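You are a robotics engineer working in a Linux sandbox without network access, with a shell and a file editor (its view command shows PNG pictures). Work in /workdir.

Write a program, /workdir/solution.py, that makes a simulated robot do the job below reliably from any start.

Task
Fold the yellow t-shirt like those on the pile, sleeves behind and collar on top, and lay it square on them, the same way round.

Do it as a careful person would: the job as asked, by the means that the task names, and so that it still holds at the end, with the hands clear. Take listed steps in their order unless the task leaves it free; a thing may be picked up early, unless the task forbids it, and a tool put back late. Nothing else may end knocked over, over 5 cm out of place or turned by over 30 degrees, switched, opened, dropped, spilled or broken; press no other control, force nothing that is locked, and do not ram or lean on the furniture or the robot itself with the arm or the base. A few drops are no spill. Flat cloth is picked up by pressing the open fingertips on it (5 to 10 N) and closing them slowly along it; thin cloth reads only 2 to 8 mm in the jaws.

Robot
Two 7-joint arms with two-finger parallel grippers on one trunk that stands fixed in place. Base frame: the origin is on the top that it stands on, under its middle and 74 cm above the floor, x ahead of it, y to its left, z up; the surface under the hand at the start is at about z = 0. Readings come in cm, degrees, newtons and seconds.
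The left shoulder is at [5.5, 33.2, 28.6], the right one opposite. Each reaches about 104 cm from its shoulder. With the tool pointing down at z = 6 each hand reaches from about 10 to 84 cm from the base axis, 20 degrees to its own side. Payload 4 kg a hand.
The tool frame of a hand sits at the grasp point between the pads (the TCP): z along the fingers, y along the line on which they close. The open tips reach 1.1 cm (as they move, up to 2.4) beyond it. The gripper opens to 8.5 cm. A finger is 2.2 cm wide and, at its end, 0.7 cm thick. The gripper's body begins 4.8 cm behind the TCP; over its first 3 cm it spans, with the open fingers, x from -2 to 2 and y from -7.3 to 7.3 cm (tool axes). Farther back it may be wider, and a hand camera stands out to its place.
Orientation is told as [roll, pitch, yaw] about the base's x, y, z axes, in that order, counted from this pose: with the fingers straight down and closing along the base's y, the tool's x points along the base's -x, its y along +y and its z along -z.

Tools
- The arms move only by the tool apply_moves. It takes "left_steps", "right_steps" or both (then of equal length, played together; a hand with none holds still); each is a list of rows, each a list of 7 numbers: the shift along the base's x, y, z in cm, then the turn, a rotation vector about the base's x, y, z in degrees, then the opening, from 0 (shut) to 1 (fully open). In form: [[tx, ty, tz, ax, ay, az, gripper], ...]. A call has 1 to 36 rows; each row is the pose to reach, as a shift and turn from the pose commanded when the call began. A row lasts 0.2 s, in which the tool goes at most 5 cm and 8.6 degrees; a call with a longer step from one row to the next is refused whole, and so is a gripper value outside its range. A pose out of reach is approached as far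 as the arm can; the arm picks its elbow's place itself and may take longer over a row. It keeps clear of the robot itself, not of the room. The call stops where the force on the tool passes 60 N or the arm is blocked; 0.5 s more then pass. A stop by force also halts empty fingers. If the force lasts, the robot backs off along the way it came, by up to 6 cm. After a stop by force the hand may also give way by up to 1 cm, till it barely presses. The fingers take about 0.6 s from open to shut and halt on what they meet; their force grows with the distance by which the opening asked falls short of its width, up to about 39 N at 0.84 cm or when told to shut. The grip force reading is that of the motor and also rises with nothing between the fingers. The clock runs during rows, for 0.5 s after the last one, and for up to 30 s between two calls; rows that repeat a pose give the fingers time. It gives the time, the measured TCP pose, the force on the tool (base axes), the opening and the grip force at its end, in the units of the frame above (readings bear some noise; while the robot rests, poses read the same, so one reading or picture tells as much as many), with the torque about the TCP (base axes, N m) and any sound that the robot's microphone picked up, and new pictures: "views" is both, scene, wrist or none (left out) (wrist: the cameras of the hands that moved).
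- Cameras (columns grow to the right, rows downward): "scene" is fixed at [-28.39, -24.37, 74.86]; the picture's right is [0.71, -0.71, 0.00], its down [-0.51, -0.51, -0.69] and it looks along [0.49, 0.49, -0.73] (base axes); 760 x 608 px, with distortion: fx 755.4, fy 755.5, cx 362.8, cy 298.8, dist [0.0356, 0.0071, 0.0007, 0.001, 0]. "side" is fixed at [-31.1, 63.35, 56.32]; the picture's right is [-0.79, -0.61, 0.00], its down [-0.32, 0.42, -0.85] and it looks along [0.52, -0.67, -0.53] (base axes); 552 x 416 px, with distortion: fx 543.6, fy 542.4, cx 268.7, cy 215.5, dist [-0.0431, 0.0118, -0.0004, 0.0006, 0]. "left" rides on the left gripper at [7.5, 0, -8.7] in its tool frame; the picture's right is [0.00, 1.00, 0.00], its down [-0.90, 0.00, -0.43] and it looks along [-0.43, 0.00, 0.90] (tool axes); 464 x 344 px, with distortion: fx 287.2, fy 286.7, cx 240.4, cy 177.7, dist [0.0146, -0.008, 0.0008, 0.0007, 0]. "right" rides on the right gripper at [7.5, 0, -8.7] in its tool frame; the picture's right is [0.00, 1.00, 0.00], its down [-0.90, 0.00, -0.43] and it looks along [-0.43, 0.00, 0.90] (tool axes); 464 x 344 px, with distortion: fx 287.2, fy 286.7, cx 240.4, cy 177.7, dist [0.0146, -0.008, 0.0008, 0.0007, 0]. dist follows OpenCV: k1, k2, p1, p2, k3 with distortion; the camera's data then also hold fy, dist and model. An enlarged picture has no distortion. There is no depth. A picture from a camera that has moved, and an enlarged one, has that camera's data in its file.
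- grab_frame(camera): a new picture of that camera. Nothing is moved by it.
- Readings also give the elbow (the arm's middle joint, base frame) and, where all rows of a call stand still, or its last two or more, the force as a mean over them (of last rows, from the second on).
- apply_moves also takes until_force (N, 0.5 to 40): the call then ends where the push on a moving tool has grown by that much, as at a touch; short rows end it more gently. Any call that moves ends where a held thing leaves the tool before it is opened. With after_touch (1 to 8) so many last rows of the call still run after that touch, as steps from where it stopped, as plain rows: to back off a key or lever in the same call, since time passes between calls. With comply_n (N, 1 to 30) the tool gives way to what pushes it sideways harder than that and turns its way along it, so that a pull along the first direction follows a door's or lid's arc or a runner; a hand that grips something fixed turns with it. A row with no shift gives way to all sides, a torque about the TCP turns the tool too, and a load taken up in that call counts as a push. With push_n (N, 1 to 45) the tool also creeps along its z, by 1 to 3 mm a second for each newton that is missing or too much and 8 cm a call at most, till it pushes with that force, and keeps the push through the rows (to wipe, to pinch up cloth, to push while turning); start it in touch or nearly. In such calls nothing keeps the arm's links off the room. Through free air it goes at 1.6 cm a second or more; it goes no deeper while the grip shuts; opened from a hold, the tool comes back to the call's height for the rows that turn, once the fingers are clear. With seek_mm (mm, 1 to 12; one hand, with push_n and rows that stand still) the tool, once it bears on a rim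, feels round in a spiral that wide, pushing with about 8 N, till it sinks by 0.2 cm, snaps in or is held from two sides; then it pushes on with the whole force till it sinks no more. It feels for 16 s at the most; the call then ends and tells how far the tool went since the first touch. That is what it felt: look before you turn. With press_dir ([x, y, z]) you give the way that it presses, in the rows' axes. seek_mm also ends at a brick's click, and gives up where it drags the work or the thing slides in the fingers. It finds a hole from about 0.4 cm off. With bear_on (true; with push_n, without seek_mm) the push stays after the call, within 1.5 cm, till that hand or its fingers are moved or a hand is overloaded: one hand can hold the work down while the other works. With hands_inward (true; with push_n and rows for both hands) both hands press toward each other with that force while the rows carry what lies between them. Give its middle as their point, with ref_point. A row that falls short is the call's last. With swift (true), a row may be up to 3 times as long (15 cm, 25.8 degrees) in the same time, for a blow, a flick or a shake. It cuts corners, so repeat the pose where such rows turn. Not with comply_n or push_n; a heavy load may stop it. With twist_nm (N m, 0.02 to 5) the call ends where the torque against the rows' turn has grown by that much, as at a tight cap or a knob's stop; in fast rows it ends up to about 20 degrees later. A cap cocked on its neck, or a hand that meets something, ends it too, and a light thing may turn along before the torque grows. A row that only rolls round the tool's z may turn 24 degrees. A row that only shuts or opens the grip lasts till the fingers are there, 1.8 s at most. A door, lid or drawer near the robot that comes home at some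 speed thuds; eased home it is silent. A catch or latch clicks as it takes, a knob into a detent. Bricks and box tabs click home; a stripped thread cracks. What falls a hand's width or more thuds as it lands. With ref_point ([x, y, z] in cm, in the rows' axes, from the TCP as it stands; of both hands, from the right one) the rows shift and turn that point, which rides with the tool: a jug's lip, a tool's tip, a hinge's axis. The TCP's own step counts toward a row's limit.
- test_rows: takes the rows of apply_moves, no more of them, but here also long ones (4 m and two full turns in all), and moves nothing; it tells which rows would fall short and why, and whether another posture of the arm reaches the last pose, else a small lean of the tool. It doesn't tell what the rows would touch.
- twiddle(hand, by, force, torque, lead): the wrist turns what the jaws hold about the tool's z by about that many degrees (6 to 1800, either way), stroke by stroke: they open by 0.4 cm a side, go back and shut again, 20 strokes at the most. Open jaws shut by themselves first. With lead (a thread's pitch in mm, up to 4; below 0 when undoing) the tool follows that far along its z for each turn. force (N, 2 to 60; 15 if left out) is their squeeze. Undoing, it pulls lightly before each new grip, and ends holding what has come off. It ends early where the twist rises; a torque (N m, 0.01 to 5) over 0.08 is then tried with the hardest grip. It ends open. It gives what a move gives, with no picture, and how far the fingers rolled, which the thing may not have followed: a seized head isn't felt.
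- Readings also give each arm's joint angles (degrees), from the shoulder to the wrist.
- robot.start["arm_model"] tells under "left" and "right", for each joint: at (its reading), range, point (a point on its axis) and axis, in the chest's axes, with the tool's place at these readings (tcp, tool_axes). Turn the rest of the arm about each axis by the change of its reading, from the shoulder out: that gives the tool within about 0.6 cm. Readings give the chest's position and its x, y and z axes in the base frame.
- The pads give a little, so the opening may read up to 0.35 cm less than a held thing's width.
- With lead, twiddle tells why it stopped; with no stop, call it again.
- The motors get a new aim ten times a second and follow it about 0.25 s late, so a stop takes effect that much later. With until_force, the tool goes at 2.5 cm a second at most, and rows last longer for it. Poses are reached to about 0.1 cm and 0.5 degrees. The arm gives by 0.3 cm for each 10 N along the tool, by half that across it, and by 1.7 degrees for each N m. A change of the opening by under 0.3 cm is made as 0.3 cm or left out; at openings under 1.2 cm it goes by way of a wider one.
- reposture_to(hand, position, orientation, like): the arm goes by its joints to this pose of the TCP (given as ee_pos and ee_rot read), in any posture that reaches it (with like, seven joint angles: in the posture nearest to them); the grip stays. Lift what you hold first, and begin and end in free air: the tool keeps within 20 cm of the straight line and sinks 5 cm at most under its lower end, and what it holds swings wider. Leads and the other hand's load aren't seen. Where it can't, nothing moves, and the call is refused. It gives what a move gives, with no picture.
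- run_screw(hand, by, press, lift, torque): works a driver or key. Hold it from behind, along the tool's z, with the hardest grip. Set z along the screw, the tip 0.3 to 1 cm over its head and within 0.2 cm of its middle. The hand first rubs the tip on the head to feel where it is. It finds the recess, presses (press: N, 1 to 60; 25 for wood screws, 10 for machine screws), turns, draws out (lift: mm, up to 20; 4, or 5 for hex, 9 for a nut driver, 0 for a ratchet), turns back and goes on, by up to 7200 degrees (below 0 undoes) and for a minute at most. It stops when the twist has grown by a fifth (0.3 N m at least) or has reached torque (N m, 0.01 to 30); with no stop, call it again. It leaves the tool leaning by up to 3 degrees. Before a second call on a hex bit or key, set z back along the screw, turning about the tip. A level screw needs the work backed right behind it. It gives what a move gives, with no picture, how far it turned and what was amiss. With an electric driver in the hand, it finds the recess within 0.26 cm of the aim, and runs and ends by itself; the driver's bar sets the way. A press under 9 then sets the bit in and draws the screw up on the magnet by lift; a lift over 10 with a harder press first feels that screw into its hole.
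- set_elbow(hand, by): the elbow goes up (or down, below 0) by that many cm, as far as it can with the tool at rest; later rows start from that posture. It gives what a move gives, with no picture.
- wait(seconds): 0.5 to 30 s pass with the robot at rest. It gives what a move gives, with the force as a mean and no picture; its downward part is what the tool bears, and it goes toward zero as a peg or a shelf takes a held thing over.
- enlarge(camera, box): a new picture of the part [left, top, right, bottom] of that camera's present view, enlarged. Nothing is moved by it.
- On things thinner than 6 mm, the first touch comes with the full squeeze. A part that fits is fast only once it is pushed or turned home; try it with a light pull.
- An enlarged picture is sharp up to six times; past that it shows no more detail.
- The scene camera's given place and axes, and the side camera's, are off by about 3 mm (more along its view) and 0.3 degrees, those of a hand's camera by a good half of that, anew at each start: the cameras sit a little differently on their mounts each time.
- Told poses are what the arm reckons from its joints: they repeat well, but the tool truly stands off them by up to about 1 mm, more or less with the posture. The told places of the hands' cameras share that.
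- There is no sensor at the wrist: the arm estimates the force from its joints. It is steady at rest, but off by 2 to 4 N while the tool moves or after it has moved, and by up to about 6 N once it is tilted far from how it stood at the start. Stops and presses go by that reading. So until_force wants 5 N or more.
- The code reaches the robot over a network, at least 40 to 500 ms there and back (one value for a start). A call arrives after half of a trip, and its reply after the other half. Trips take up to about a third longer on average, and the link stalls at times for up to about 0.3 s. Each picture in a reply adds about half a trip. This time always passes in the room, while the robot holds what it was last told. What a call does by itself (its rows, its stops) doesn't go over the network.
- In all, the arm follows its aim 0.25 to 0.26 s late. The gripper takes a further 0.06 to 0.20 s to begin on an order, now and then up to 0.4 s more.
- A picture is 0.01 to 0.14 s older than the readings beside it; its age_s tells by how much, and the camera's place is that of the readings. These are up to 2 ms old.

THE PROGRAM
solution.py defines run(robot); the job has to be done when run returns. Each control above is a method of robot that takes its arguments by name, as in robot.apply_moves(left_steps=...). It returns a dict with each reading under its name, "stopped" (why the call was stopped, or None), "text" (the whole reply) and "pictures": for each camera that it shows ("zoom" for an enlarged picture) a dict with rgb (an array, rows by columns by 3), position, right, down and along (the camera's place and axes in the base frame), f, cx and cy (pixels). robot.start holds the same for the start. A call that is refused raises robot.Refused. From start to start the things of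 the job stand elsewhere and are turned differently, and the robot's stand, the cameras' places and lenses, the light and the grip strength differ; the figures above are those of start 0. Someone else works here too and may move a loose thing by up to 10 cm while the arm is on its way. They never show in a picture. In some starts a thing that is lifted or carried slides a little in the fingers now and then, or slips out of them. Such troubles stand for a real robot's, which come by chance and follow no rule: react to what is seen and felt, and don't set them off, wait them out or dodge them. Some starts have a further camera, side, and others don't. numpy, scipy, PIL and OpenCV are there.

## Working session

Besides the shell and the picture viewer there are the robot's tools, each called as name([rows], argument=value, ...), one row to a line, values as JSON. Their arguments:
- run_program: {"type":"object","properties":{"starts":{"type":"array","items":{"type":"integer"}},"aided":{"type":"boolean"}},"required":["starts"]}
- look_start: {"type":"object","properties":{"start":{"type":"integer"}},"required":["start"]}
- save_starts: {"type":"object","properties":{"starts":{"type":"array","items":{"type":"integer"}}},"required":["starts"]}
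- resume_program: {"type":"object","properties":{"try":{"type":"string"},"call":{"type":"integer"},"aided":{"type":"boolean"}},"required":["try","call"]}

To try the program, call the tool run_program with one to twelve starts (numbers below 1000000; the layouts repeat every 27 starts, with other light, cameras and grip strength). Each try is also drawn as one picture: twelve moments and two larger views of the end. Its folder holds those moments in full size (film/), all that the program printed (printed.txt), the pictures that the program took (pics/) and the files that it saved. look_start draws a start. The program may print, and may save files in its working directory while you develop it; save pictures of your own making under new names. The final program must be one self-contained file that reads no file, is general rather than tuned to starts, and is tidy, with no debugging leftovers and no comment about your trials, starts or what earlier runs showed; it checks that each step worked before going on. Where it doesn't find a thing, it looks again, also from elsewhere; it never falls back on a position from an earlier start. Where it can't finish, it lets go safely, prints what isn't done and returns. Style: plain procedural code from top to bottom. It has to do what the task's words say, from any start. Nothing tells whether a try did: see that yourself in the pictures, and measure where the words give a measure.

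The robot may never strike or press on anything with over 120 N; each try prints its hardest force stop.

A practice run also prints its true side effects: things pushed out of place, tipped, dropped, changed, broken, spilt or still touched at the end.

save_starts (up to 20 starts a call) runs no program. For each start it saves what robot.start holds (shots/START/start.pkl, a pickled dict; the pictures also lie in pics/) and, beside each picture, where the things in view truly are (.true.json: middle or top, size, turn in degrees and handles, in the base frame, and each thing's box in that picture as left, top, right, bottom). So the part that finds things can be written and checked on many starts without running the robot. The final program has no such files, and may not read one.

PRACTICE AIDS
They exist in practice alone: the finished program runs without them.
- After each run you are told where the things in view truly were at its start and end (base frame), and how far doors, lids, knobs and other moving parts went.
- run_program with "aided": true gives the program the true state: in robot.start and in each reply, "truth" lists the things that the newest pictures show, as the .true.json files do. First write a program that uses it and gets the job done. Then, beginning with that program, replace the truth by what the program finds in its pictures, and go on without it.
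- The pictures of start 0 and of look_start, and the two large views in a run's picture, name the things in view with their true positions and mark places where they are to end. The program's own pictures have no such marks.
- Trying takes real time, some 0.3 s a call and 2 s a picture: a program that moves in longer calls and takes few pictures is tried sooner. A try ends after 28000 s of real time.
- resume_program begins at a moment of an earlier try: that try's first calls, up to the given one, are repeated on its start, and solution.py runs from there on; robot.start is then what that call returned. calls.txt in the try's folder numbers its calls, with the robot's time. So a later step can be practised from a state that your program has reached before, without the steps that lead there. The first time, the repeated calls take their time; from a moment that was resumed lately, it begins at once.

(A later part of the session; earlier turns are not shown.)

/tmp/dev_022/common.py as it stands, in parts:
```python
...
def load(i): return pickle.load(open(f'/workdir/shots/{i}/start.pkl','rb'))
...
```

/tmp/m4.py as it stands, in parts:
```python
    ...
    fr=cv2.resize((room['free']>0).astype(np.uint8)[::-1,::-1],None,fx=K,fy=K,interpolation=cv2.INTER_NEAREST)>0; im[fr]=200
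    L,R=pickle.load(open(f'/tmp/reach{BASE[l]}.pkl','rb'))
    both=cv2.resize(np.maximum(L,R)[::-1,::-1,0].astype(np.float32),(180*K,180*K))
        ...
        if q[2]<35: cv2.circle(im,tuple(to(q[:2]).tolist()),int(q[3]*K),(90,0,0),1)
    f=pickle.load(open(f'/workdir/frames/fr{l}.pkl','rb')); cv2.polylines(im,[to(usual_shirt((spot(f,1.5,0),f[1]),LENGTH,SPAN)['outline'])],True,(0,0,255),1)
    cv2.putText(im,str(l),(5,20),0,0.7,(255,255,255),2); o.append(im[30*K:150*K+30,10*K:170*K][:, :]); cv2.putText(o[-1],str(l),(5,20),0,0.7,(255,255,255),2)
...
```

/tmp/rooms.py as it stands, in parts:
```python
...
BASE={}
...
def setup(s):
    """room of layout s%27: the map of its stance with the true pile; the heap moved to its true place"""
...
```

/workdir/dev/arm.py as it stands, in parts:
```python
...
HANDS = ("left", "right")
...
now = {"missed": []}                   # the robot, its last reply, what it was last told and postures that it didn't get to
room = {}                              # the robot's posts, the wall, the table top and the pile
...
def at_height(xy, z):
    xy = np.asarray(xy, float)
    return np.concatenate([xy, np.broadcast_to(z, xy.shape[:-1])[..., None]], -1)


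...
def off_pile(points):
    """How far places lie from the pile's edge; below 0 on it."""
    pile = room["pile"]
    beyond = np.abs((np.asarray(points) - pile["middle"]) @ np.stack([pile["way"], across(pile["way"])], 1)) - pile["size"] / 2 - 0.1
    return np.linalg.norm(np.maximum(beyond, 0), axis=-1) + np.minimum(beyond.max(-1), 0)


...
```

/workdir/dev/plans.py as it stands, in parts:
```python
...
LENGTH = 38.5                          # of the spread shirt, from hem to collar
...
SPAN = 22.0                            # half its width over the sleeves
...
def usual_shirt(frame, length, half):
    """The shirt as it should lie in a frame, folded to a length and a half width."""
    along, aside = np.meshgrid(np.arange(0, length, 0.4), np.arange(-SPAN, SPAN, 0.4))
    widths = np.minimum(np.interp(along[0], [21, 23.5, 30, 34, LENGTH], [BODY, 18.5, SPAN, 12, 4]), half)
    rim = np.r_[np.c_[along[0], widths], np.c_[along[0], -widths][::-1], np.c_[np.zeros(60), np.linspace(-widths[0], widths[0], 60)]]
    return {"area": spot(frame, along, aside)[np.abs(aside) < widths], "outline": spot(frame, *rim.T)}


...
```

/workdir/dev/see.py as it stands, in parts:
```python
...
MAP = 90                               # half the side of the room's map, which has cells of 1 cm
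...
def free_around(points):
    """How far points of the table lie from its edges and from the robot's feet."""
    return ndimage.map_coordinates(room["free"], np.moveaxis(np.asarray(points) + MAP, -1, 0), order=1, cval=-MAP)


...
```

```bash
cd /workdir; cat dev/note.py dev/brief.py dev/states.py dev/build.py; ls; ls tries 2>/dev/null | tail -30
```

```text
import time, os, traceback
def note(tag, hands=(), *more):
    r = now['reply']; now.setdefault('t0', time.time())
    with open('log.txt', 'a') as f:
        print(f"[{time.time()-now['t0']:.0f}s t={r['t']}]", tag, *more, 'STOP '+str(r['stopped'])[:120] if r['stopped'] and hands else '', file=f)
        if tag != 'hop':
            for h in hands: print('    ', h, r[h+'_ee_pos'], r[h+'_ee_rot'], 'F', r[h+'_contact_force'], 'open', r[h+'_opening'], np.round(r[h+'_joint angles']).astype(int).tolist(), file=f)
        if hands and 'short' in r['text']: print('     SHORT', [l for l in r['text'].split('\n') if 'short' in l], file=f)
        for t in r.get('truth', []) or []:
            if 'yellow' in t['name']:
                if t != now.get('Y') and tag != 'hop': print('     own', t['own_corners'], 'neck', t['neck'], 'open', t['lies_open'], 'top', t['top_z'], file=f)
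                now['Y'] = t
            if 'white' in t['name']: now['Wh'] = (t['centre'], t['yaw'] + 90)
def keep(tag, shirt, **more):
    import pickle
    now['kept'] = now.get('kept', 0) + 1
    pickle.dump((tag, shirt, room, now.get('Y'), more), open(f"state{now['kept']:02d}.pkl", 'wb'))
def variant(*options):
    try: return options[int(os.getcwd().split('start')[-1].split('_')[0]) // 27 % len(options)]
    except ValueError: return options[0]
def cached_frame(choose):
    import pickle
    f = f"/workdir/frames/fr{int(os.getcwd().split('start')[-1].split('_')[0]) % 27}.pkl"
    return pickle.load(open(f, 'rb')) if os.path.exists(f) else choose()
import sys,glob,re
ds=sorted(glob.glob('/workdir/runs/'+sys.argv[1]+'_start*'),key=lambda d:int(d.split('start')[-1])%27)
pat=sys.argv[2] if len(sys.argv)>2 and sys.argv[2] else r'place|slide plan|===|laid|size|stack|RESULT|TROUBLE|CRASH|carried False|reach |plan 1000'
for d in ds:
    s=d.split('start')[-1]
    if sys.argv[3:] and s not in sys.argv[3:]: continue
    L=open(d+'/log.txt').read().split('\n'); T=[l for l in L if l.startswith('[')]
    print('#',s,int(s)%27,T[-1].split(']')[0]+']',' | '.join(re.sub(r'\s+',' ',re.sub(r' \{.*','',l.split('] ',1)[1])).strip().replace('[ ','[').replace('. ',' ').replace('.]',']') for l in T if re.match(pat,l.split('] ',1)[1]) or re.search('size',l.split('] ',1)[1][:12]) and 'size' in pat))
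import sys,glob,re,pickle; sys.path.insert(0,'/workdir/dev')
from see import *
# each kept look of a run as a top view, collar way up:  run slice size px per_row [starts]
sel=eval('np.s_['+sys.argv[2]+']'); S=float(sys.argv[3]); px=int(sys.argv[4]); per=int(sys.argv[5]); rows=[]
ds=sorted(glob.glob('/workdir/runs/'+sys.argv[1]+'_start*'),key=lambda d:int(d.split('start')[-1])%27)
if sys.argv[6:]: ds=[d for d in ds if d.split('start')[-1] in sys.argv[6:]]
for d in ds:
    fs=sorted(glob.glob(d+'/state*.pkl')); o=[]
    for f in (fs[sel] if isinstance(sel,slice) else [fs[i] for i in np.atleast_1d(sel) if -len(fs)<=i<len(fs)]):
        tag,sh,rm,Y,more=pickle.load(open(f,'rb')); room.update(rm); a=sh['way']; b=across(a); c=(sh['area'].min(0)+sh['area'].max(0))/2; p=rm['pile']
        if off_pile(c)<0: c=p['middle']
        g=np.linspace(S/2,-S/2,px); pl=c+g[:,None,None]*a+g[None,:,None]*b
        uv=project(sh['pictures'][0],at_height(pl,(off_pile(c)<0)*p['top']+sh['height']))[0].astype(np.float32); v=cv2.remap(sh['pictures'][0]['rgb'],uv,None,cv2.INTER_LINEAR).astype(float)
        v=np.clip(v*(215/max(1,np.percentile(v.max(2),95))),0,255).astype(np.uint8)
        to=lambda q:(np.stack([(q-c)@b,(q-c)@a],-1)*-px/S+px/2).astype(np.int32)
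        cv2.polylines(v,[to(spot((p['middle'],p['way']),np.array([1,1,-1,-1])*p['size'][0]/2,np.array([1,-1,-1,1])*p['size'][1]/2))],True,(255,0,255),1)
        cv2.putText(v,d.split('start')[-1]+' '+f[-6:-4],(3,14),0,0.5,(255,0,0),1); o.append(v)
    if o: rows.append(o)
n=max(map(len,rows)); z=np.zeros((px,px,3),np.uint8); rows=[np.hstack(r+[z]*(n-len(r))) for r in rows]
while len(rows)%per: rows.append(0*rows[0])
cv2.imwrite('/workdir/dev/v.png',np.vstack([np.hstack(rows[k:k+per]) for k in range(0,len(rows),per)])[...,::-1])
# python dev/build.py [final] : joins the parts into solution.py
import sys,re
final='final' in sys.argv; out=''
for name in ('arm','see','plans','job'):
    t=open(f'/workdir/dev/{name}.py').read()
    t=re.sub(r'^from (arm|see|plans) import \*\n+','',t)
    t=t.replace("exec(open('/workdir/dev/note.py').read())  # DEBUG\n",'' if final else '\n\n'+open('/workdir/dev/note.py').read())
    out+=t.rstrip()+'\n\n\n'
if final: out=out.replace('#FINAL ','')
if final: out=''.join(l for l in out.splitlines(True) if '# DEBUG' not in l and not l.strip().startswith('note('))
open('/workdir/solution.py','w').write(out.rstrip()+'\n'); compile(out,'solution','exec'); print(len(out.splitlines()),'lines')
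dev
frames
pics
runs
shots
solution.py
start0
```

```bash
cd /workdir; export OMP_NUM_THREADS=1 OPENBLAS_NUM_THREADS=1; ls runs | tail -13; python dev/brief.py 023 '' 633 643 629 621 645; python dev/states.py 023 ':' 60 250 1 633 643 629
```

```text
022_start618
023_start621
023_start623
023_start625
023_start627
023_start629
023_start632
023_start633
023_start634
023_start639
023_start643
023_start645
023_start647
# 621 0 [2648s t=886.2] place [-29 21] 45 6.0 [8, 6, 9, 12, 11] | reach 34.9 | slide plan 9.2 3.2 [-15 11 0] [-25 19 120] 3.2 | reach 5.9 | === lay 0.76 | laid 26.7 42.0 print 0 [1 -1] | === spread [7 -1] -3 | spread size [37.3 43.5] [-0.4 0.7] True ahead 0.4 | flat size [37.3 43.5] [-0.4 0.7] False | === side -1 [9 8] 2 | === side 1 [9.8 8.1] 2 | reach 8.4 | === half [37.4 15.5] [15.2 15.2 15.4 15.4 15.4 15.4 15.5 15.2 15.2 15.3 15.4] | stack [18.9 15.7] | reach 1000.0 | slide plan 48.0 8.7 [-20 25 0] [-30 23 150] 10.6 | reach 1000.0 | slide plan 47.0 8.6 [-31 23 0] [-31 29 0] 10.3 | reach 38.2 | === transfer [18.6 15.7] | RESULT [0.9 1.1 -1.2 0.7] -8 [21.2 17.2] | === transfer [21.2 17.2] | RESULT [1.5 -0.4 1.6 -0.2] 3 [21.2 19.3]
# 629 8 [2470s t=739.0] place [-29 21] 45 6.0 [8, 6, 9, 12, 11] | reach 1000.0 | slide plan 9.3 3.5 [-10 11 0] [-24 19 120] 0.9 | reach 7.0 | === lay 0.69 | laid 27.8 42.0 print 0 [0.8 -2.8] | === spread [6.8 -2.8] 7 | spread size [34.9 42.2] [0.4 2.8] False ahead 0.1 | === pull -6 | spread size [30.5 43.3] [6.1 8.3] True ahead -1.4 | === pull -6 | spread size [20.6 38 ] [16.1 17.8] False ahead -2.1 | === pull 18.2 | spread size [38.1 42.5] [-1 -0.2] True ahead 0.5 | flat size [38.1 42.5] [-1 -0.2] False | === side -1 [9 8] 2 | === side 1 [10 8.2] 2 | reach 7.3 | === half [38.2 16.5] [15 15.4 15.9 16.2 16.3 16.3 16.3 16.3 16.5 16.5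 16.2] | stack [19.1 16.9] | reach 1000.0 | slide plan 30.8 7.1 [-23 27 0] [17 9 180] 1.6 | reach 22.5 | === transfer [19.5 16.8] | RESULT [0.2 2 -0.4 -1 ] -3 [22.2 16.8] | === transfer [22.2 16.8] | carried False 0 16 | RESULT [-0.3 1.5 0.1 -1.4] 2 [21.5 16.8]
# 633 12 [2453s t=658.2] place [25 1] -142 6.0 [9, 8, 50, 4, 22] | reach 1000.0 | slide plan 12.3 4.2 [12 -14 0] [26 2 15] 1.3 | reach 8.2 | === lay 0.74 | laid 26.5 41.8 print 0 [1.5 2.3] | === spread [7.5 2.3] 0 | spread size [37.3 37.1] [-0.1 0.1] True ahead 0.3 | flat size [37.3 37.1] [-0.1 0.1] False | === side 1 [9 8] 2 | === side -1 [9 7] 2 | reach 24.0 | slide plan 18.5 1.2 [26 -2 0] [16 8 -75] -0.1 | reach 40.1 | slide plan 24.0 0.9 [20 9 0] [26 9 -150] 1.4 | reach 1000.0 | slide plan 4.6 0.5 [27 10 0] [29 2 -45] 2.0 | reach 12.7 | === half [20.7 34.1] [32.3 33.3 34.6 32.2 30.8 29.5 11.8 4.7 4.7 4.7 4.7] | stack [18.3 35.2] | === transfer [18.3 35.2] | RESULT [1.5 -1.9 5.7 5.9] 3 [20.2 30.1] | === transfer [20.2 30.1] | carried False 0 15 | RESULT [0.7 -1.8 6.2 6 ] 2 [19.4 30.6] | === transfer [19.4 30.6] | carried False 0 15 | RESULT [0.7 -1.9 6.3 6 ] 2 [19.5 30.8] | === transfer [19.5 30.8] | carried False 0 15 | RESULT [0.7 -1.8 6.3 6 ] 1 [19.2 30.9] | === transfer [19.2 30.9] | carried False 0 15 | RESULT [0.7 -1.8 6.4 6 ] 1 [19.2 30.9] | TROUBLE the folded shirt isn't square on the pile
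# 643 22 [3617s t=1280.0] place [-15 -23] -38 9.5 [92, 65, 41, 23, 32] | reach 1000.0 | slide plan 58.5 6.8 [14 -13 0] [-22 -7 -45] 1.8 | reach 52.6 | slide plan 58.7 4.5 [-22 -7 0] [-22 -13 0] 5.9 | reach 54.3 | slide plan 58.4 3.6 [-22 -13 0] [-20 -19 -30] 7.3 | reach 55.1 | slide plan 55.4 3.2 [-19 -18 0] [-19 -22 15] 9.9 | reach 53.3 | === lay 0.54 | laid 28.3 41.8 print 0 [0.3 -1.8] | === spread [9.8 -1.8] 6 | spread size [35.1 42.7] [1 3] True ahead 3.5 | flat size [35.1 42.7] [1 3] True | reach 1000.0 | slide plan 71.5 13.1 [-14 -25 0] [-10 -21 90] -1.1 | reach 1000.0 | slide plan 55.9 3.9 [-12 -21 0] [-20 -25 -75] 1.1 | reach 1000.0 | slide plan 64.7 9.8 [-17 -26 0] [-11 -16 90] 1.7 | reach 68.2 | slide plan 61.1 3.6 [-14 -17 0] [-20 -25 -105] 0.7 | reach 71.6 | slide plan 58.8 3.0 [-19 -25 0] [-19 -23 -45] 1.7 | reach 1000.0 | slide plan 55.7 3.3 [-19 -24 0] [-17 -24 60] 1.3 | === lay 0.35 | laid 25.0 37.5 print 0 [4 -1.8] | reach 1000.0 | slide plan 60.9 2.6 [-12 -29 0] [-18 -19 -15] 3.2 | reach 59.2 | slide plan 61.1 1.9 [-18 -19 0] [-18 -19 0] 3.9 | === lay 0.29 | laid 23.2 42.6 print 0 [4.5 0.3] | === spread [14 0.3] 4 | carried False 0 10 | === spread [14 0] 4 | carried False 0 10 | === spread [13.6 0 ] 3 | carried False 0 10 | TROUBLE the shirt isn't spread
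# 645 24 [2426s t=690.5] place [-29 21] 45 6.0 [8, 6, 10, 12, 11] | reach 22.7 | slide plan 8.5 2.1 [-18 13 0] [-22 29 120] 7.3 | reach 6.8 | === lay 0.73 | laid 25.8 40.9 print 0 [4.4 -1 ] | === spread [10.4 -1 ] -5 | spread size [37.4 41.5] [-0.4 1.3] True ahead 0.3 | flat size [37.4 41.5] [-0.4 1.3] False | === side -1 [9 8] 2 | === side 1 [10 8.6] 2 | reach 7.4 | === half [38.2 15.1] [15 15 15.1 15.1 15.1 14.9 14.9 14.7 14.6 14.6 14.5] | stack [19.6 15.2] | reach 1000.0 | slide plan 36.0 7.4 [-22 26 0] [-20 20 165] 13.2 | reach 29.7 | slide plan 33.6 6.5 [-21 21 0] [-19 19 15] 13.5 | reach 27.5 | === transfer [19.5 15.1] | RESULT [1.2 -1.6 1.6 1.2] -7 [20.3 20.8] | === transfer [20.3 20.8] | RESULT [0.3 -0.1 0.4 2.1] -1 [20.3 21.2] | TROUBLE the folded shirt isn't square on the pile
```

View /workdir/dev/v.png

```text
read_image /workdir/dev/v.png failed: ret.returncode=1, ret.stderr=b'convert: the picture is 4750x750 pixels; each side may be at most 4096\n'
```

```bash
cd /workdir; export OMP_NUM_THREADS=1 OPENBLAS_NUM_THREADS=1; python dev/states.py 023 '1:9' 64 240 1 633 643 629
```

```text
(no output)
```

View /workdir/dev/v.png

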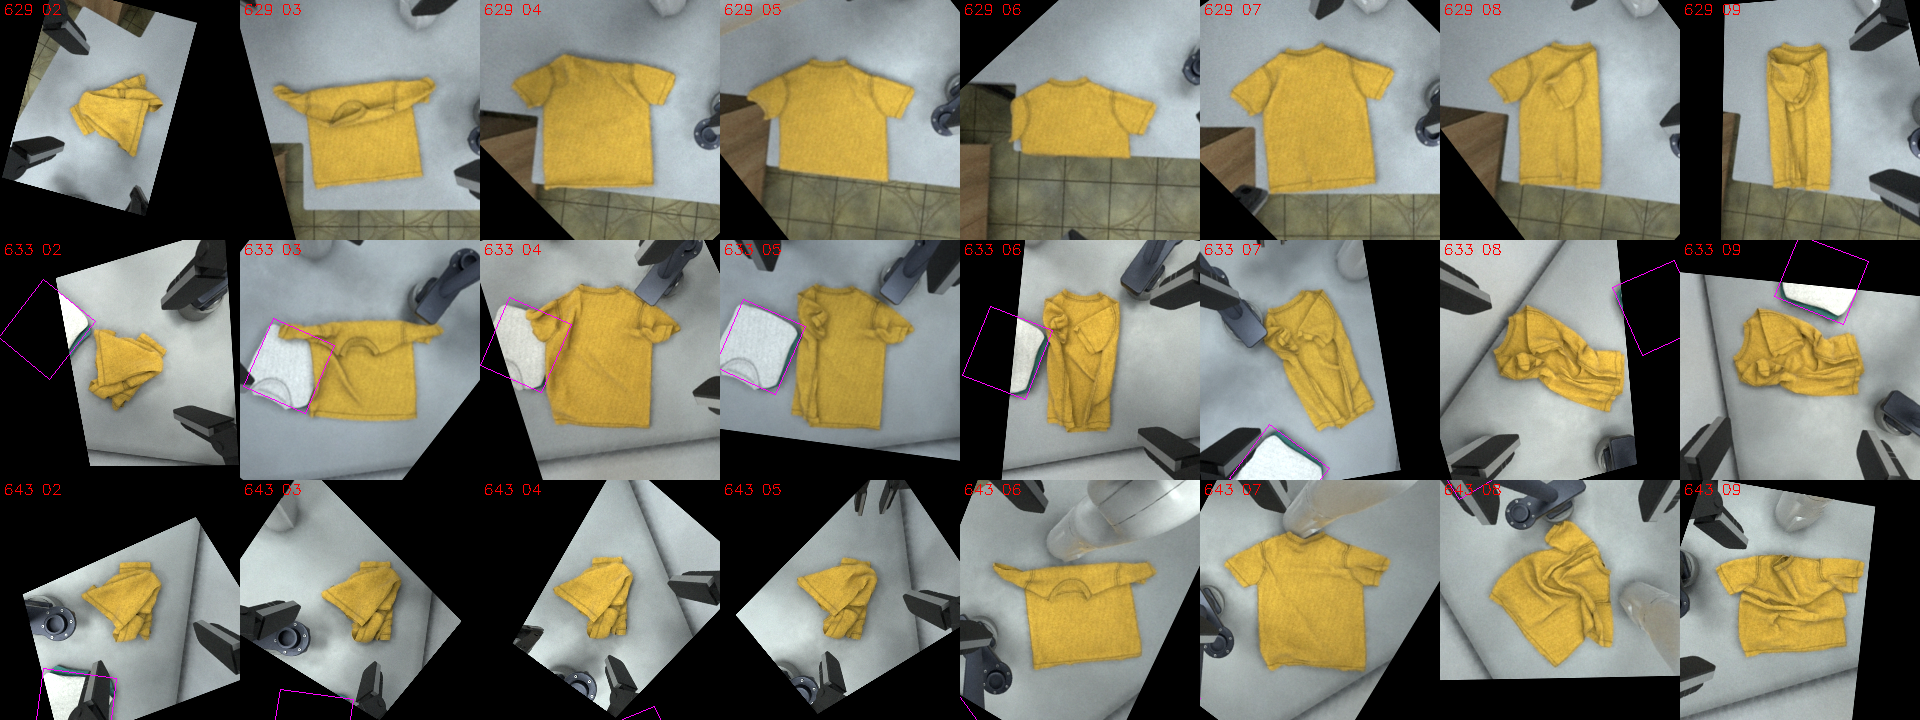

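```bash
cd /workdir; export OMP_NUM_THREADS=1 OPENBLAS_NUM_THREADS=1; for r in 020 021 022 023; do python dev/brief.py $r 'pile |=== transfer|RESULT|reach |TROUBLE' | sed -E 's/reach [0-9.]+ \| (reach [0-9.]+ \| )*(reach [0-9.]+ \| )/\2/g' | cut -c1-420; done; cat /tmp/rooms.py | head -30; cat /tmp/dry.py
```

```text
# 378 0 [913s t=359.1] pile [23.9 -2.8] 36.2 [18.9 17 ] 3.98 ([24.2, -2.7, 3.0], 37.0) | reach 6.5 | TROUBLE enough
# 406 1 [851s t=353.8] pile [22.4 -3.2] 26.8 [18.7 17.1] 3.99 ([22.4, -3.3, 3.0], 27.0) | reach 7.0 | TROUBLE enough
# 435 3 [803s t=314.7] pile [21.9 -4 ] 24.7 [18.7 17.2] 3.96 ([22.4, -3.6, 3.0], 25.0) | reach 6.6 | TROUBLE enough
# 382 4 [843s t=273.9] pile [43.6 -24.2] 79.1 [18.8 17 ] 4.02 ([43.1, -23.8, 3.0], 79.0) | reach 7.4 | TROUBLE enough
# 383 5 [723s t=271.2] pile [30 -20.7] 27.4 [18.8 17.3] 4.08 ([29.8, -20.4, 3.0], 27.0) | reach 3.2 | TROUBLE enough
# 412 7 [834s t=309.6] pile [28.7 -22.2] -12.5 [18.7 17.3] 3.92 ([28.7, -22.3, 3.0], -13.0) | reach 6.2 | TROUBLE enough
# 467 8 [901s t=329.1] pile [28 -8.4] 49.1 [18.6 17 ] 4.01 ([28.2, -8.2, 3.0], 49.0) | reach 7.0 | TROUBLE enough
# 468 9 [790s t=287.2] pile [43.4 -21.1] 58.3 [18.5 17.2] 4.01 ([43.6, -20.8, 3.0], 59.0) | reach 6.1 | TROUBLE enough
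# 442 10 [783s t=292.0] pile [28.6 -18.4] -11.6 [18.7 17.3] 3.96 ([28.9, -18.3, 3.0], -11.0) | reach 5.5 | TROUBLE enough
# 418 13 [832s t=243.2] pile [47.6 -24.9] 51.2 [18.7 17.2] 3.97 ([47.4, -24.7, 3.0], 51.0) | reach 2.5 | TROUBLE enough
# 447 15 [796s t=241.2] pile [43.4 -24.4] 65.4 [18.7 17.2] 3.96 ([43.3, -24.2, 3.0], 66.0) | reach 6.6 | TROUBLE enough
# 478 19 [644s t=249.8] pile [27.5 -20 ] -9.4 [18.7 17.1] 3.99 ([27.6, -20.1, 3.0], -10.0) | reach 6.6 | TROUBLE enough
# 517 4 [691s t=278.8] pile [43.2 -24 ] 79.5 [18.9 17.2] 3.81 ([43.1, -23.8, 3.0], 79.0) | reach 7.1 | TROUBLE enough
# 518 5 [521s t=223.1] pile [29.1 -21.1] 25.7 [17.5 17 ] 3.95 ([29.8, -20.4, 3.0], 27.0) | reach 3.5 | TROUBLE enough
# 547 7 [481s t=218.9] pile [28.8 -22.2] -12.3 [18.8 17.2] 3.97 ([28.7, -22.3, 3.0], -13.0) | reach 5.1 | TROUBLE enough
# 577 10 [541s t=235.0] pile [28.7 -18.4] -12.1 [17.8 16.4] 5.3 ([28.9, -18.3, 3.0], -11.0) | reach 5.9 | TROUBLE enough
# 553 13 [639s t=251.4] pile [47 -25.5] 51.1 [17.6 17.2] 3.91 ([47.4, -24.7, 3.0], 51.0) | reach 2.7 | TROUBLE enough
# 500 14 [650s t=364.8] pile [24.2 -3.6] 56.1 [18.7 17.2] 4.0 ([24.1, -3.2, 3.0], 57.0) | reach 6.6 | TROUBLE enough
# 582 15 [679s t=297.5] pile [43.4 -24.3] 65.3 [18.7 17.1] 3.95 ([43.3, -24.2, 3.0], 66.0) | reach 6.6 | TROUBLE enough
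# 529 16 [110s t=94.8] TROUBLE the pile doesn't show
# 557 17 [587s t=283.6] pile [25.6 -3.7] 48.6 [18.7 17.1] 3.93 ([25.2, -3.1, 3.0], 48.0) | reach 6.9 | TROUBLE enough
# 506 20 [354s t=152.7] pile [43.5 -24.3] 30.2 [18.6 17.3] 3.98 ([43.9, -24.0, 3.0], 25.0) | reach 6.3 | TROUBLE the hands can't reach
# 588 21 [684s t=358.2] pile [22.1 -3.9] 22.6 [18.6 17 ] 3.89 ([22.0, -4.0, 3.0], 22.0) | reach 7.0 | TROUBLE enough
# 511 25 [518s t=241.8] pile [30.8 -21.6] 39.7 [18.7 17.2] 3.91 ([30.9, -21.8, 3.0], 39.0) | reach 3.4 | TROUBLE enough
# 594 0 [2780s t=607.1] pile [24.3 -2.8] 36.0 [19.6 17.3] 3.96 ([24.2, -2.7, 3.0], 37.0) | reach 25.2 | pile [24.6 -2.8] 40.0 [19.7 18 ] 3.96 ([24.2, -2.7, 3.0], 37.0) | === transfer [19.3 16.6] | RESULT [-1.1 0 0.7 -0.7] 0 [19.3 18.5]
# 596 2 [2937s t=701.1] pile [42 -21.9] 55.0 [20 17.7] 3.99 ([41.9, -21.6, 3.0], 56.0) | reach 18.6 | TROUBLE the shirt isn't laid out
# 599 5 [1618s t=392.4] pile [29.8 -20.4] 29.0 [19.6 17.9] 4.04 ([29.8, -20.4, 3.0], 27.0) | reach 8.5 | pile [29.7 -20.5] 29.0 [19.6 17.9] 4.04 ([29.8, -20.4, 3.0], 27.0) | === transfer [18.5 17.2] | RESULT [-0.2 -0.4 0.5 -0.6] 3 [19.2 18.1]
# 600 6 [3106s t=567.9] pile [41.2 -22.8] 66.0 [19.8 18.1] 4.02 ([41.2, -22.5, 3.0], 64.0) | reach 7.8 | pile [41.1 -22.8] 66.0 [19.8 18.1] 4.02 ([41.2, -22.5, 3.0], 64.0) | === transfer [19.3 18.6] | RESULT [0.6 0.6 1.5 0.4] 2 [21.5 20.6] | === transfer [21.5 20.6] | RESULT [1.2 -0.4 0.6 0.7] 0 [21.1 19.8]
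# 606 12 [3454s t=840.7] pile [36.7 -18.3] 12.0 [19.8 17.5] 4.02 ([36.6, -18.2, 3.0], 13.0) | reach 10.7 | pile [37 -18.4] 14.0 [19.9 17.9] 4.02 ([36.9, -18.2, 3.0], 13.0) | === transfer [17.8 24.3] | RESULT [1.1 -2.5 4.2 1.7] 1 [18.7 24.6] | === transfer [18.7 24.6] | RESULT [-0.2 -1.2 2.3 3.9] 1 [18.5 24.6] | TROUBLE the folded shirt isn't square on the pile
# 607 13 [3376s t=712.8] pile [47.5 -24.9] 54.0 [19.8 18.2] 3.99 ([47.4, -24.7, 3.0], 51.0) | reach 10.5 | pile [47.7 -24.9] 53.0 [20 17.9] 3.99 ([47.4, -24.7, 3.0], 51.0) | === transfer [17.4 18.4] | RESULT [-0.4 -1 1.4 -0.2] 0 [18.9 19.8]
# 610 16 [2979s t=753.8] pile [25.6 -2.4] 56.0 [20.1 17 ] 3.85 ([25.9, -2.5, 3.0], 54.0) | reach 27.5 | pile [25.9 -2.6] 57.0 [19.9 18.2] 3.85 ([25.9, -2.5, 3.0], 54.0) | === transfer [19.2 16.6] | RESULT [0.6 0.3 1.6 -0.8] 7 [21.4 19.1] | === transfer [21.4 19.1] | RESULT [1.2 0.5 0.2 1.3] -1 [21.7 20.5]
# 612 18 [3612s t=705.2] pile [-18.7 25.9] 179.0 [19.8 17.6] 4.06 ([-18.7, 25.5, 3.0], 180.0) | reach 7.1 | pile [-18.5 25.7] -178.0 [19.7 18.1] 4.06 ([-18.7, 25.5, 3.0], 180.0) | === transfer [19.1 18.8] | TROUBLE too slow
# 613 19 [2022s t=460.2] pile [27.2 -20.2] -11.0 [19.8 17.3] 3.99 ([27.6, -20.1, 3.0], -10.0) | reach 6.8 | pile [27.9 -20.4] -8.0 [19.8 18 ] 3.99 ([27.6, -20.1, 3.0], -10.0) | === transfer [19.1 17.2] | RESULT [-1 0.3 -0.8 0.9] -3 [19.5 18.6]
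# 616 22 [1742s t=393.8] pile [-11 22.9] 179.0 [19.7 17.6] 3.99 ([-11.2, 23.0, 3.0], 178.0) | reach 31.9 | TROUBLE the hands can't reach
# 617 23 [2788s t=560.2] pile [-21.5 13.9] -160.0 [19.6 17.3] 4.0 ([-21.5, 13.6, 3.0], 201.0) | reach 6.2 | pile [-21.8 13.7] -157.0 [19.7 17.6] 4.0 ([-21.5, 13.6, 3.0], 201.0) | === transfer [18.8 17.6] | RESULT [-0.3 0 0.7 -0.3] 1 [19.9 18.5]
# 618 24 [2956s t=713.3] pile [23.2 0 ] 34.0 [19.7 17.3] 4.03 ([23.2, -0.1, 3.0], 35.0) | reach 26.6 | pile [23.3 -0.3] 33.0 [19.8 17.3] 4.03 ([23.2, -0.1, 3.0], 35.0) | === transfer [18.4 18.6] | RESULT [-0 -0.8 1.7 1.3] -4 [19.4 20.9] | === transfer [19.4 20.9] | RESULT [0.7 -1.2 0.3 1.8] 0 [20 19.9] | TROUBLE the folded shirt isn't square on the pile
# 621 0 [2648s t=886.2] pile [24.1 -3 ] 36.0 [19.8 17.3] 3.98 ([24.2, -2.7, 3.0], 37.0) | reach 38.2 | pile [24.2 -2.9] 37.0 [19.8 17.6] 3.98 ([24.2, -2.7, 3.0], 37.0) | === transfer [18.6 15.7] | RESULT [0.9 1.1 -1.2 0.7] -8 [21.2 17.2] | === transfer [21.2 17.2] | RESULT [1.5 -0.4 1.6 -0.2] 3 [21.2 19.3]
# 623 2 [1961s t=483.9] pile [42 -21.7] 58.0 [19.7 18 ] 3.97 ([41.9, -21.6, 3.0], 56.0) | reach 9.3 | pile [41.8 -21.9] 58.0 [19.7 18.1] 3.97 ([41.9, -21.6, 3.0], 56.0) | === transfer [19.4 18.1] | RESULT [0.6 -0.1 -0.6 0 ] 1 [20.7 17.9]
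# 625 4 [2040s t=563.7] pile [43.4 -23.5] 82.0 [19.8 18.1] 3.88 ([43.1, -23.8, 3.0], 79.0) | reach 7.7 | pile [43.5 -23.7] 82.0 [19.9 18.3] 3.88 ([43.1, -23.8, 3.0], 79.0) | === transfer [18.8 19.1] | RESULT [0.7 -0.4 1 0.4] -1 [20.7 20.3]
# 627 6 [1987s t=512.0] pile [41.3 -22.5] 66.0 [19.6 17.8] 3.98 ([41.2, -22.5, 3.0], 64.0) | reach 9.8 | pile [41.4 -22.7] 64.0 [19.7 17.8] 3.98 ([41.2, -22.5, 3.0], 64.0) | === transfer [20 17.9] | RESULT [-0.3 0.5 0.5 0.1] 3 [20.2 19 ]
# 629 8 [2470s t=739.0] pile [28 -8.5] 51.0 [19.7 17.8] 4.03 ([28.2, -8.2, 3.0], 49.0) | reach 22.5 | pile [28.4 -8.6] 51.0 [19.8 17.7] 4.03 ([28.2, -8.2, 3.0], 49.0) | === transfer [19.5 16.8] | RESULT [0.2 2 -0.4 -1 ] -3 [22.2 16.8] | === transfer [22.2 16.8] | RESULT [-0.3 1.5 0.1 -1.4] 2 [21.5 16.8]
# 632 11 [1909s t=456.3] pile [42.5 -21.7] 47.0 [19.7 17.4] 4.03 ([42.2, -21.5, 3.0], 48.0) | reach 5.3 | pile [42.4 -21.8] 49.0 [19.6 17.8] 4.03 ([42.2, -21.5, 3.0], 48.0) | === transfer [18.8 18.6] | RESULT [0.3 -0.7 0.5 -0 ] 0 [19.6 18.9]
# 633 12 [2453s t=658.2] pile [36.5 -18.5] 14.0 [19.8 17.9] 3.79 ([36.6, -18.2, 3.0], 13.0) | reach 12.7 | === transfer [18.3 35.2] | RESULT [1.5 -1.9 5.7 5.9] 3 [20.2 30.1] | === transfer [20.2 30.1] | RESULT [0.7 -1.8 6.2 6 ] 2 [19.4 30.6] | === transfer [19.4 30.6] | RESULT [0.7 -1.9 6.3 6 ] 2 [19.5 30.8] | === transfer [19.5 30.8] | RESULT [0.7 -1.8 6.3 6 ] 1 [19.2 30.9] | === transfer [19.2 30.9] | RESULT [0.7 -
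# 634 13 [2126s t=526.0] pile [47.2 -24.9] 54.0 [19.9 18.2] 4.06 ([47.4, -24.7, 3.0], 51.0) | reach 5.6 | pile [47.4 -24.7] 55.0 [19.6 18.1] 4.06 ([47.4, -24.7, 3.0], 51.0) | === transfer [19.9 16.3] | RESULT [-0.3 -0.2 -0.9 0.7] -1 [19.5 18.3]
# 639 18 [2205s t=685.4] pile [-19 25.7] -178.0 [19.7 17.9] 4.04 ([-18.7, 25.5, 3.0], 180.0) | reach 7.1 | pile [-18.7 25.5] -178.0 [19.8 18.1] 4.04 ([-18.7, 25.5, 3.0], 180.0) | === transfer [18.7 17.8] | RESULT [-0.2 -0.2 -1.2 0.2] -1 [19.8 17.3]
# 643 22 [3617s t=1280.0] pile [-11.4 23.1] 180.0 [19.7 17.7] 3.92 ([-11.2, 23.0, 3.0], 178.0) | reach 59.2 | TROUBLE the shirt isn't spread
# 645 24 [2426s t=690.5] pile [23.5 -0.5] 36.0 [19.8 17.9] 3.96 ([23.2, -0.1, 3.0], 35.0) | reach 27.5 | pile [23.3 -0.2] 36.0 [20 17.9] 3.96 ([23.2, -0.1, 3.0], 35.0) | === transfer [19.5 15.1] | RESULT [1.2 -1.6 1.6 1.2] -7 [20.3 20.8] | === transfer [20.3 20.8] | RESULT [0.3 -0.1 0.4 2.1] -1 [20.3 21.2] | TROUBLE the folded shirt isn't square on the pile
# 647 26 [2137s t=482.4] pile [41.4 -21.9] 43.0 [19.8 17.9] 4.01 ([41.3, -21.4, 3.0], 41.0) | reach 5.2 | pile [41.7 -21.8] 43.0 [20 18.3] 4.01 ([41.3, -21.4, 3.0], 41.0) | === transfer [19.9 17.6] | RESULT [0.7 -0.7 0.2 -0.8] 2 [20.1 18 ]
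import sys,glob,pickle,re,os; sys.path.insert(0,'/workdir/dev'); os.chdir('/tmp')
from plans import *; from fake import Fake; from walls import *; import common
BASE={}
for l in (0,1,3,8,14,16,17,21,24): BASE[l]=27
for l in (2,4,6,9,11,12,13,15,20,26): BASE[l]=29
for l in (5,7,10,19,25): BASE[l]=34
BASE.update({18:45,22:49,23:50})
def setup(s):
    """room of layout s%27: the map of its stance with the true pile; the heap moved to its true place"""
    l=s%27; b=BASE[l]; now.clear(); now['missed']=[]; room.clear()
    rb=Fake(l); now['robot']=rb; now['reply']=rb.start
    r,sh=pickle.load(open(f'/tmp/room{b}.pkl','rb')); room.update(r); read_arms(rb.start)
    if l not in (18,22,23):
        T=common.truth(l); T0=common.truth(b%27); w=T['folded white t-shirt']
        room['pile']=dict(room['pile'],middle=np.array(w['centre'][:2]),way=toward(w['yaw']+90.))
        y,y0=T['yellow t-shirt'],T0['yellow t-shirt']; d=lambda y:heading(np.array(y['neck'][:2])-y['own_corners'][0][:2])
        sh=dict(sh,**{k:moved(sh[k],np.r_[y['centre'][:2],d(y)-d(y0)],np.array(y0['centre'][:2])) for k in ('area','outline')})
    return sh
import sys,os,time; sys.path.insert(0,'/tmp')
from rooms import *
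import job
def shape(frame,half,h):
    poly=np.array(half+[(a,-t) for a,t in half[::-1]],float); P=spot(frame,poly[:,0],poly[:,1]); c=P.mean(0)
    g=np.arange(-40,40,CELL); pl=np.stack(np.meshgrid(g,g,indexing='ij'),-1)+c; m=cv2.fillPoly(np.zeros(pl.shape[:2],np.uint8),[((P-pl[0,0])/CELL)[:,::-1].round().astype(np.int32)],1)
    ct=max(cv2.findContours(m,cv2.RETR_EXTERNAL,cv2.CHAIN_APPROX_NONE)[0],key=len)[:,0]
    return dict(area=pl[m>0],outline=evenly(pl[ct[:,1],ct[:,0]]),height=h,print=np.zeros((0,2)),hidden=[],way=frame[1],pictures=[])
TT=[(0,13.8),(21,14.5),(23.5,18.5),(30,22),(34.5,12),(38,5),(37,0.1)]
for s in map(int,sys.argv[1:]):
    heap=setup(s); os.makedirs(f'/tmp/d_start{s}',exist_ok=True); os.chdir(f'/tmp/d_start{s}'); open('log.txt','w'); t0=time.time()
    W={'shirt':dict(heap,way=toward(0),pictures=[]),'n':0}
    now['left']['reach'],now['right']['reach']=pickle.load(open(f'/tmp/reach{BASE[s%27]}.pkl','rb')); W['place']=pickle.load(open(f'/workdir/frames/fr{s%27}.pkl','rb')); cf=None
    def fs(expected,way,h,used=()):
        c=expected.mean(0); job.look_at(job.ring(c,np.linalg.norm(expected-c,axis=1).max()),45); return dict(W['shirt'],way=way)
    def carry(ch,shirt,real=W.setdefault('c',getattr(job,'_c',job.carry))):
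        grips=ch[0][1]; real(ch,shirt); W['n']+=1; n=W['n']; pl=W['place'][1]
        if n==1: W['shirt']=shape(W['place'][0],[(0,14),(18,14.5),(23,21),(26.5,22.5),(26.5,0.1)],.5)
        if n==2: W['shirt']=shape(pl,TT,.5)
        if n==3:
            sd=np.sign(within(pl,grips[0]['path'][0,:2])[1]); sh=W['shirt']; k=sd*within(pl,sh['area'])[1]<8.8; o=sh['outline']; a,t=within(pl,o)
            W['shirt']=dict(sh,area=sh['area'][k],outline=evenly(spot(pl,a,sd*np.minimum(sd*t,8.8))))
        if n==4: W['shirt']=shape(pl,[(0,8.3),(36,8.8),(38.5,5),(37,0.1)],.5)
        if n==5: f=frame_of(shirt); W['shirt']=shape((spot(f,19,0),f[1]),[(0,8.8),(17,8.8),(19.5,5),(18,0.1)],.5)
        if n==6: p=room['pile']; W['shirt']=shape((p['middle']-9.7*p['way'],p['way']),[(0,8.8),(17,8.8),(19.5,5),(18,0.1)],.5)
        return True
    def po(grip,force,real=getattr(job,'_p',job.press_on)):
        real(grip,force); W['shirt']=slid(W['shirt'],np.r_[grip['path'][-1,:2],grip['spin'][-1]])
    if not hasattr(job,'_c'): job._c,job._p=job.carry,job.press_on
    job.carry,job.press_on,job.find_shirt,job.choose_frame=carry,po,fs,lambda:W['place']
    job.read_arms=lambda s:0; job.survey=lambda:(np.zeros(2),0); job.find_pile=lambda g:0; job.chart_reach=lambda:0; job.has_moved=lambda *a:False
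    job.run(now['robot'])
    L=open('log.txt').read().split('\n'); print(s,s%27,'%.0fs'%(time.time()-t0),len([l for l in L if '] hop' in l]),'hops',L[-2][:200] if 'TROUBLE' in L[-2] else '' if 'CRASH' not in ''.join(L) else '\n'.join(L[-12:]))
    print('    ',' | '.join(re.sub(r' \{.*','',l.split('] ',1)[1]).strip() for l in L if re.search(r'\] (slide plan|plan|NO WAY|RESULT)',l)),flush=True)
```

```bash
cd /tmp; export OMP_NUM_THREADS=1 OPENBLAS_NUM_THREADS=1; cat m4.py; cat c1.py; cat > a1.py <<'E'
import sys; sys.path.insert(0,'/tmp')
from rooms import *
import job
rows=[]
for l in map(int,sys.argv[1:]):
    setup(l); now['left']['reach'],now['right']['reach']=pickle.load(open(f'/tmp/reach{BASE[l]}.pkl','rb'))
    S=5; g=np.arange(70,-70,-1/S); pl=np.stack(np.meshgrid(g,g,indexing='ij'),-1)
    fr=free_around(pl); v=np.zeros(fr.shape+(3,),np.uint8); v[fr>0]=200
    for k,h in enumerate(HANDS):
        r=ndimage.map_coordinates(now[h]['reach'],np.moveaxis(at_height(pl+MAP,0)/3,-1,0),order=1)
        v[...,2*k]=np.where(fr>0,np.where(r<3,255,np.where(r<10,190,120)),0)
    v[off_pile(pl)<0]=255
    to=lambda q:((70-np.asarray(q)[...,::-1])*S).astype(np.int32)
    for x,y,z,r in room['posts']: cv2.circle(v,tuple(to([x,y]).tolist()),int(r*S),(0,0,0) if z<12 else (90,90,90),1)
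    p=room['pile']; cv2.arrowedLine(v,tuple(to(p['middle']).tolist()),tuple(to(p['middle']+9*p['way']).tolist()),(255,0,0),2)
    try:
        laid,place=pickle.load(open(f'/workdir/frames/fr{l}.pkl','rb'))
        cv2.polylines(v,[to(usual_shirt(place,LENGTH,SPAN)['outline'][:-60])],True,(255,160,0),2)
    except Exception as e: print(e)
    for t in range(-60,61,20):
        cv2.putText(v,str(t),(2,int((70-t)*S)),0,.4,(255,255,0)); cv2.putText(v,str(t),(int((70-t)*S),10),0,.4,(255,255,0))
    rows.append(v)
cv2.imwrite('/workdir/dev/v.png',np.hstack(rows)[...,::-1])
E
python a1.py 0 8
```

```text
from rooms import *
o=[]
for l in map(int,sys.argv[1:]):
    sh=setup(l); K=3; im=np.full((180*K,180*K,3),60,np.uint8)
    to=lambda q:np.stack([(MAP-np.asarray(q)[...,1])*K,(MAP-np.asarray(q)[...,0])*K],-1).astype(np.int32)
    fr=cv2.resize((room['free']>0).astype(np.uint8)[::-1,::-1],None,fx=K,fy=K,interpolation=cv2.INTER_NEAREST)>0; im[fr]=200
    L,R=pickle.load(open(f'/tmp/reach{BASE[l]}.pkl','rb'))
    both=cv2.resize(np.maximum(L,R)[::-1,::-1,0].astype(np.float32),(180*K,180*K))
    im[fr&(both<10)]=(200,235,200); im[fr&(both<3)]=(170,250,170)
    p=room['pile']; cv2.fillPoly(im,[to(spot((p['middle'],p['way']),np.array([1,1,-1,-1])*p['size'][0]/2,np.array([1,-1,-1,1])*p['size'][1]/2))],(255,255,255)); cv2.circle(im,tuple(to(p['middle']+7*p['way']).tolist()),6,(0,0,0),1)
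    cv2.polylines(im,[to(sh['outline'])],True,(0,160,220),1)
    for q in room['posts']:
        if q[2]<35: cv2.circle(im,tuple(to(q[:2]).tolist()),int(q[3]*K),(90,0,0),1)
    f=pickle.load(open(f'/workdir/frames/fr{l}.pkl','rb')); cv2.polylines(im,[to(usual_shirt((spot(f,1.5,0),f[1]),LENGTH,SPAN)['outline'])],True,(0,0,255),1)
    cv2.putText(im,str(l),(5,20),0,0.7,(255,255,255),2); o.append(im[30*K:150*K+30,10*K:170*K][:, :]); cv2.putText(o[-1],str(l),(5,20),0,0.7,(255,255,255),2)
while len(o)%4: o.append(0*o[0])
cv2.imwrite('/workdir/dev/v.png',np.vstack([np.hstack(o[k:k+4]) for k in range(0,len(o),4)]))
from rooms import *
import time
for s in map(int,sys.argv[1:]):
    setup(s); t=time.time(); f=f'/tmp/reach{BASE[s%27]}.pkl'
    if not os.path.exists(f): chart_reach(); pickle.dump((now['left']['reach'],now['right']['reach']),open(f,'wb'))
    now['left']['reach'],now['right']['reach']=pickle.load(open(f,'rb')); t1=time.time()
    try: fr=choose_frame()
    except Trouble: fr=None
    D=sorted(now['dbg'],key=lambda x:x[1]); P,G,sq=now['guess']
    print(s,'t %.0f'%(time.time()-t1),'tried',len(D),'ok',sum(d[1]<NEVER for d in D),[(d[0].tolist(),round(d[1]),round(sq(d[0])),[i for i,e in enumerate(now['dbg']) if e is d][0]) for d in D[:3]],fr and [round(easiest(g)[0]) for g in usual_steps(fr[1],D[0][0][3])],flush=True)
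    if fr: pickle.dump(fr,open(f'/workdir/frames/fr{s%27}.pkl','wb'))
```

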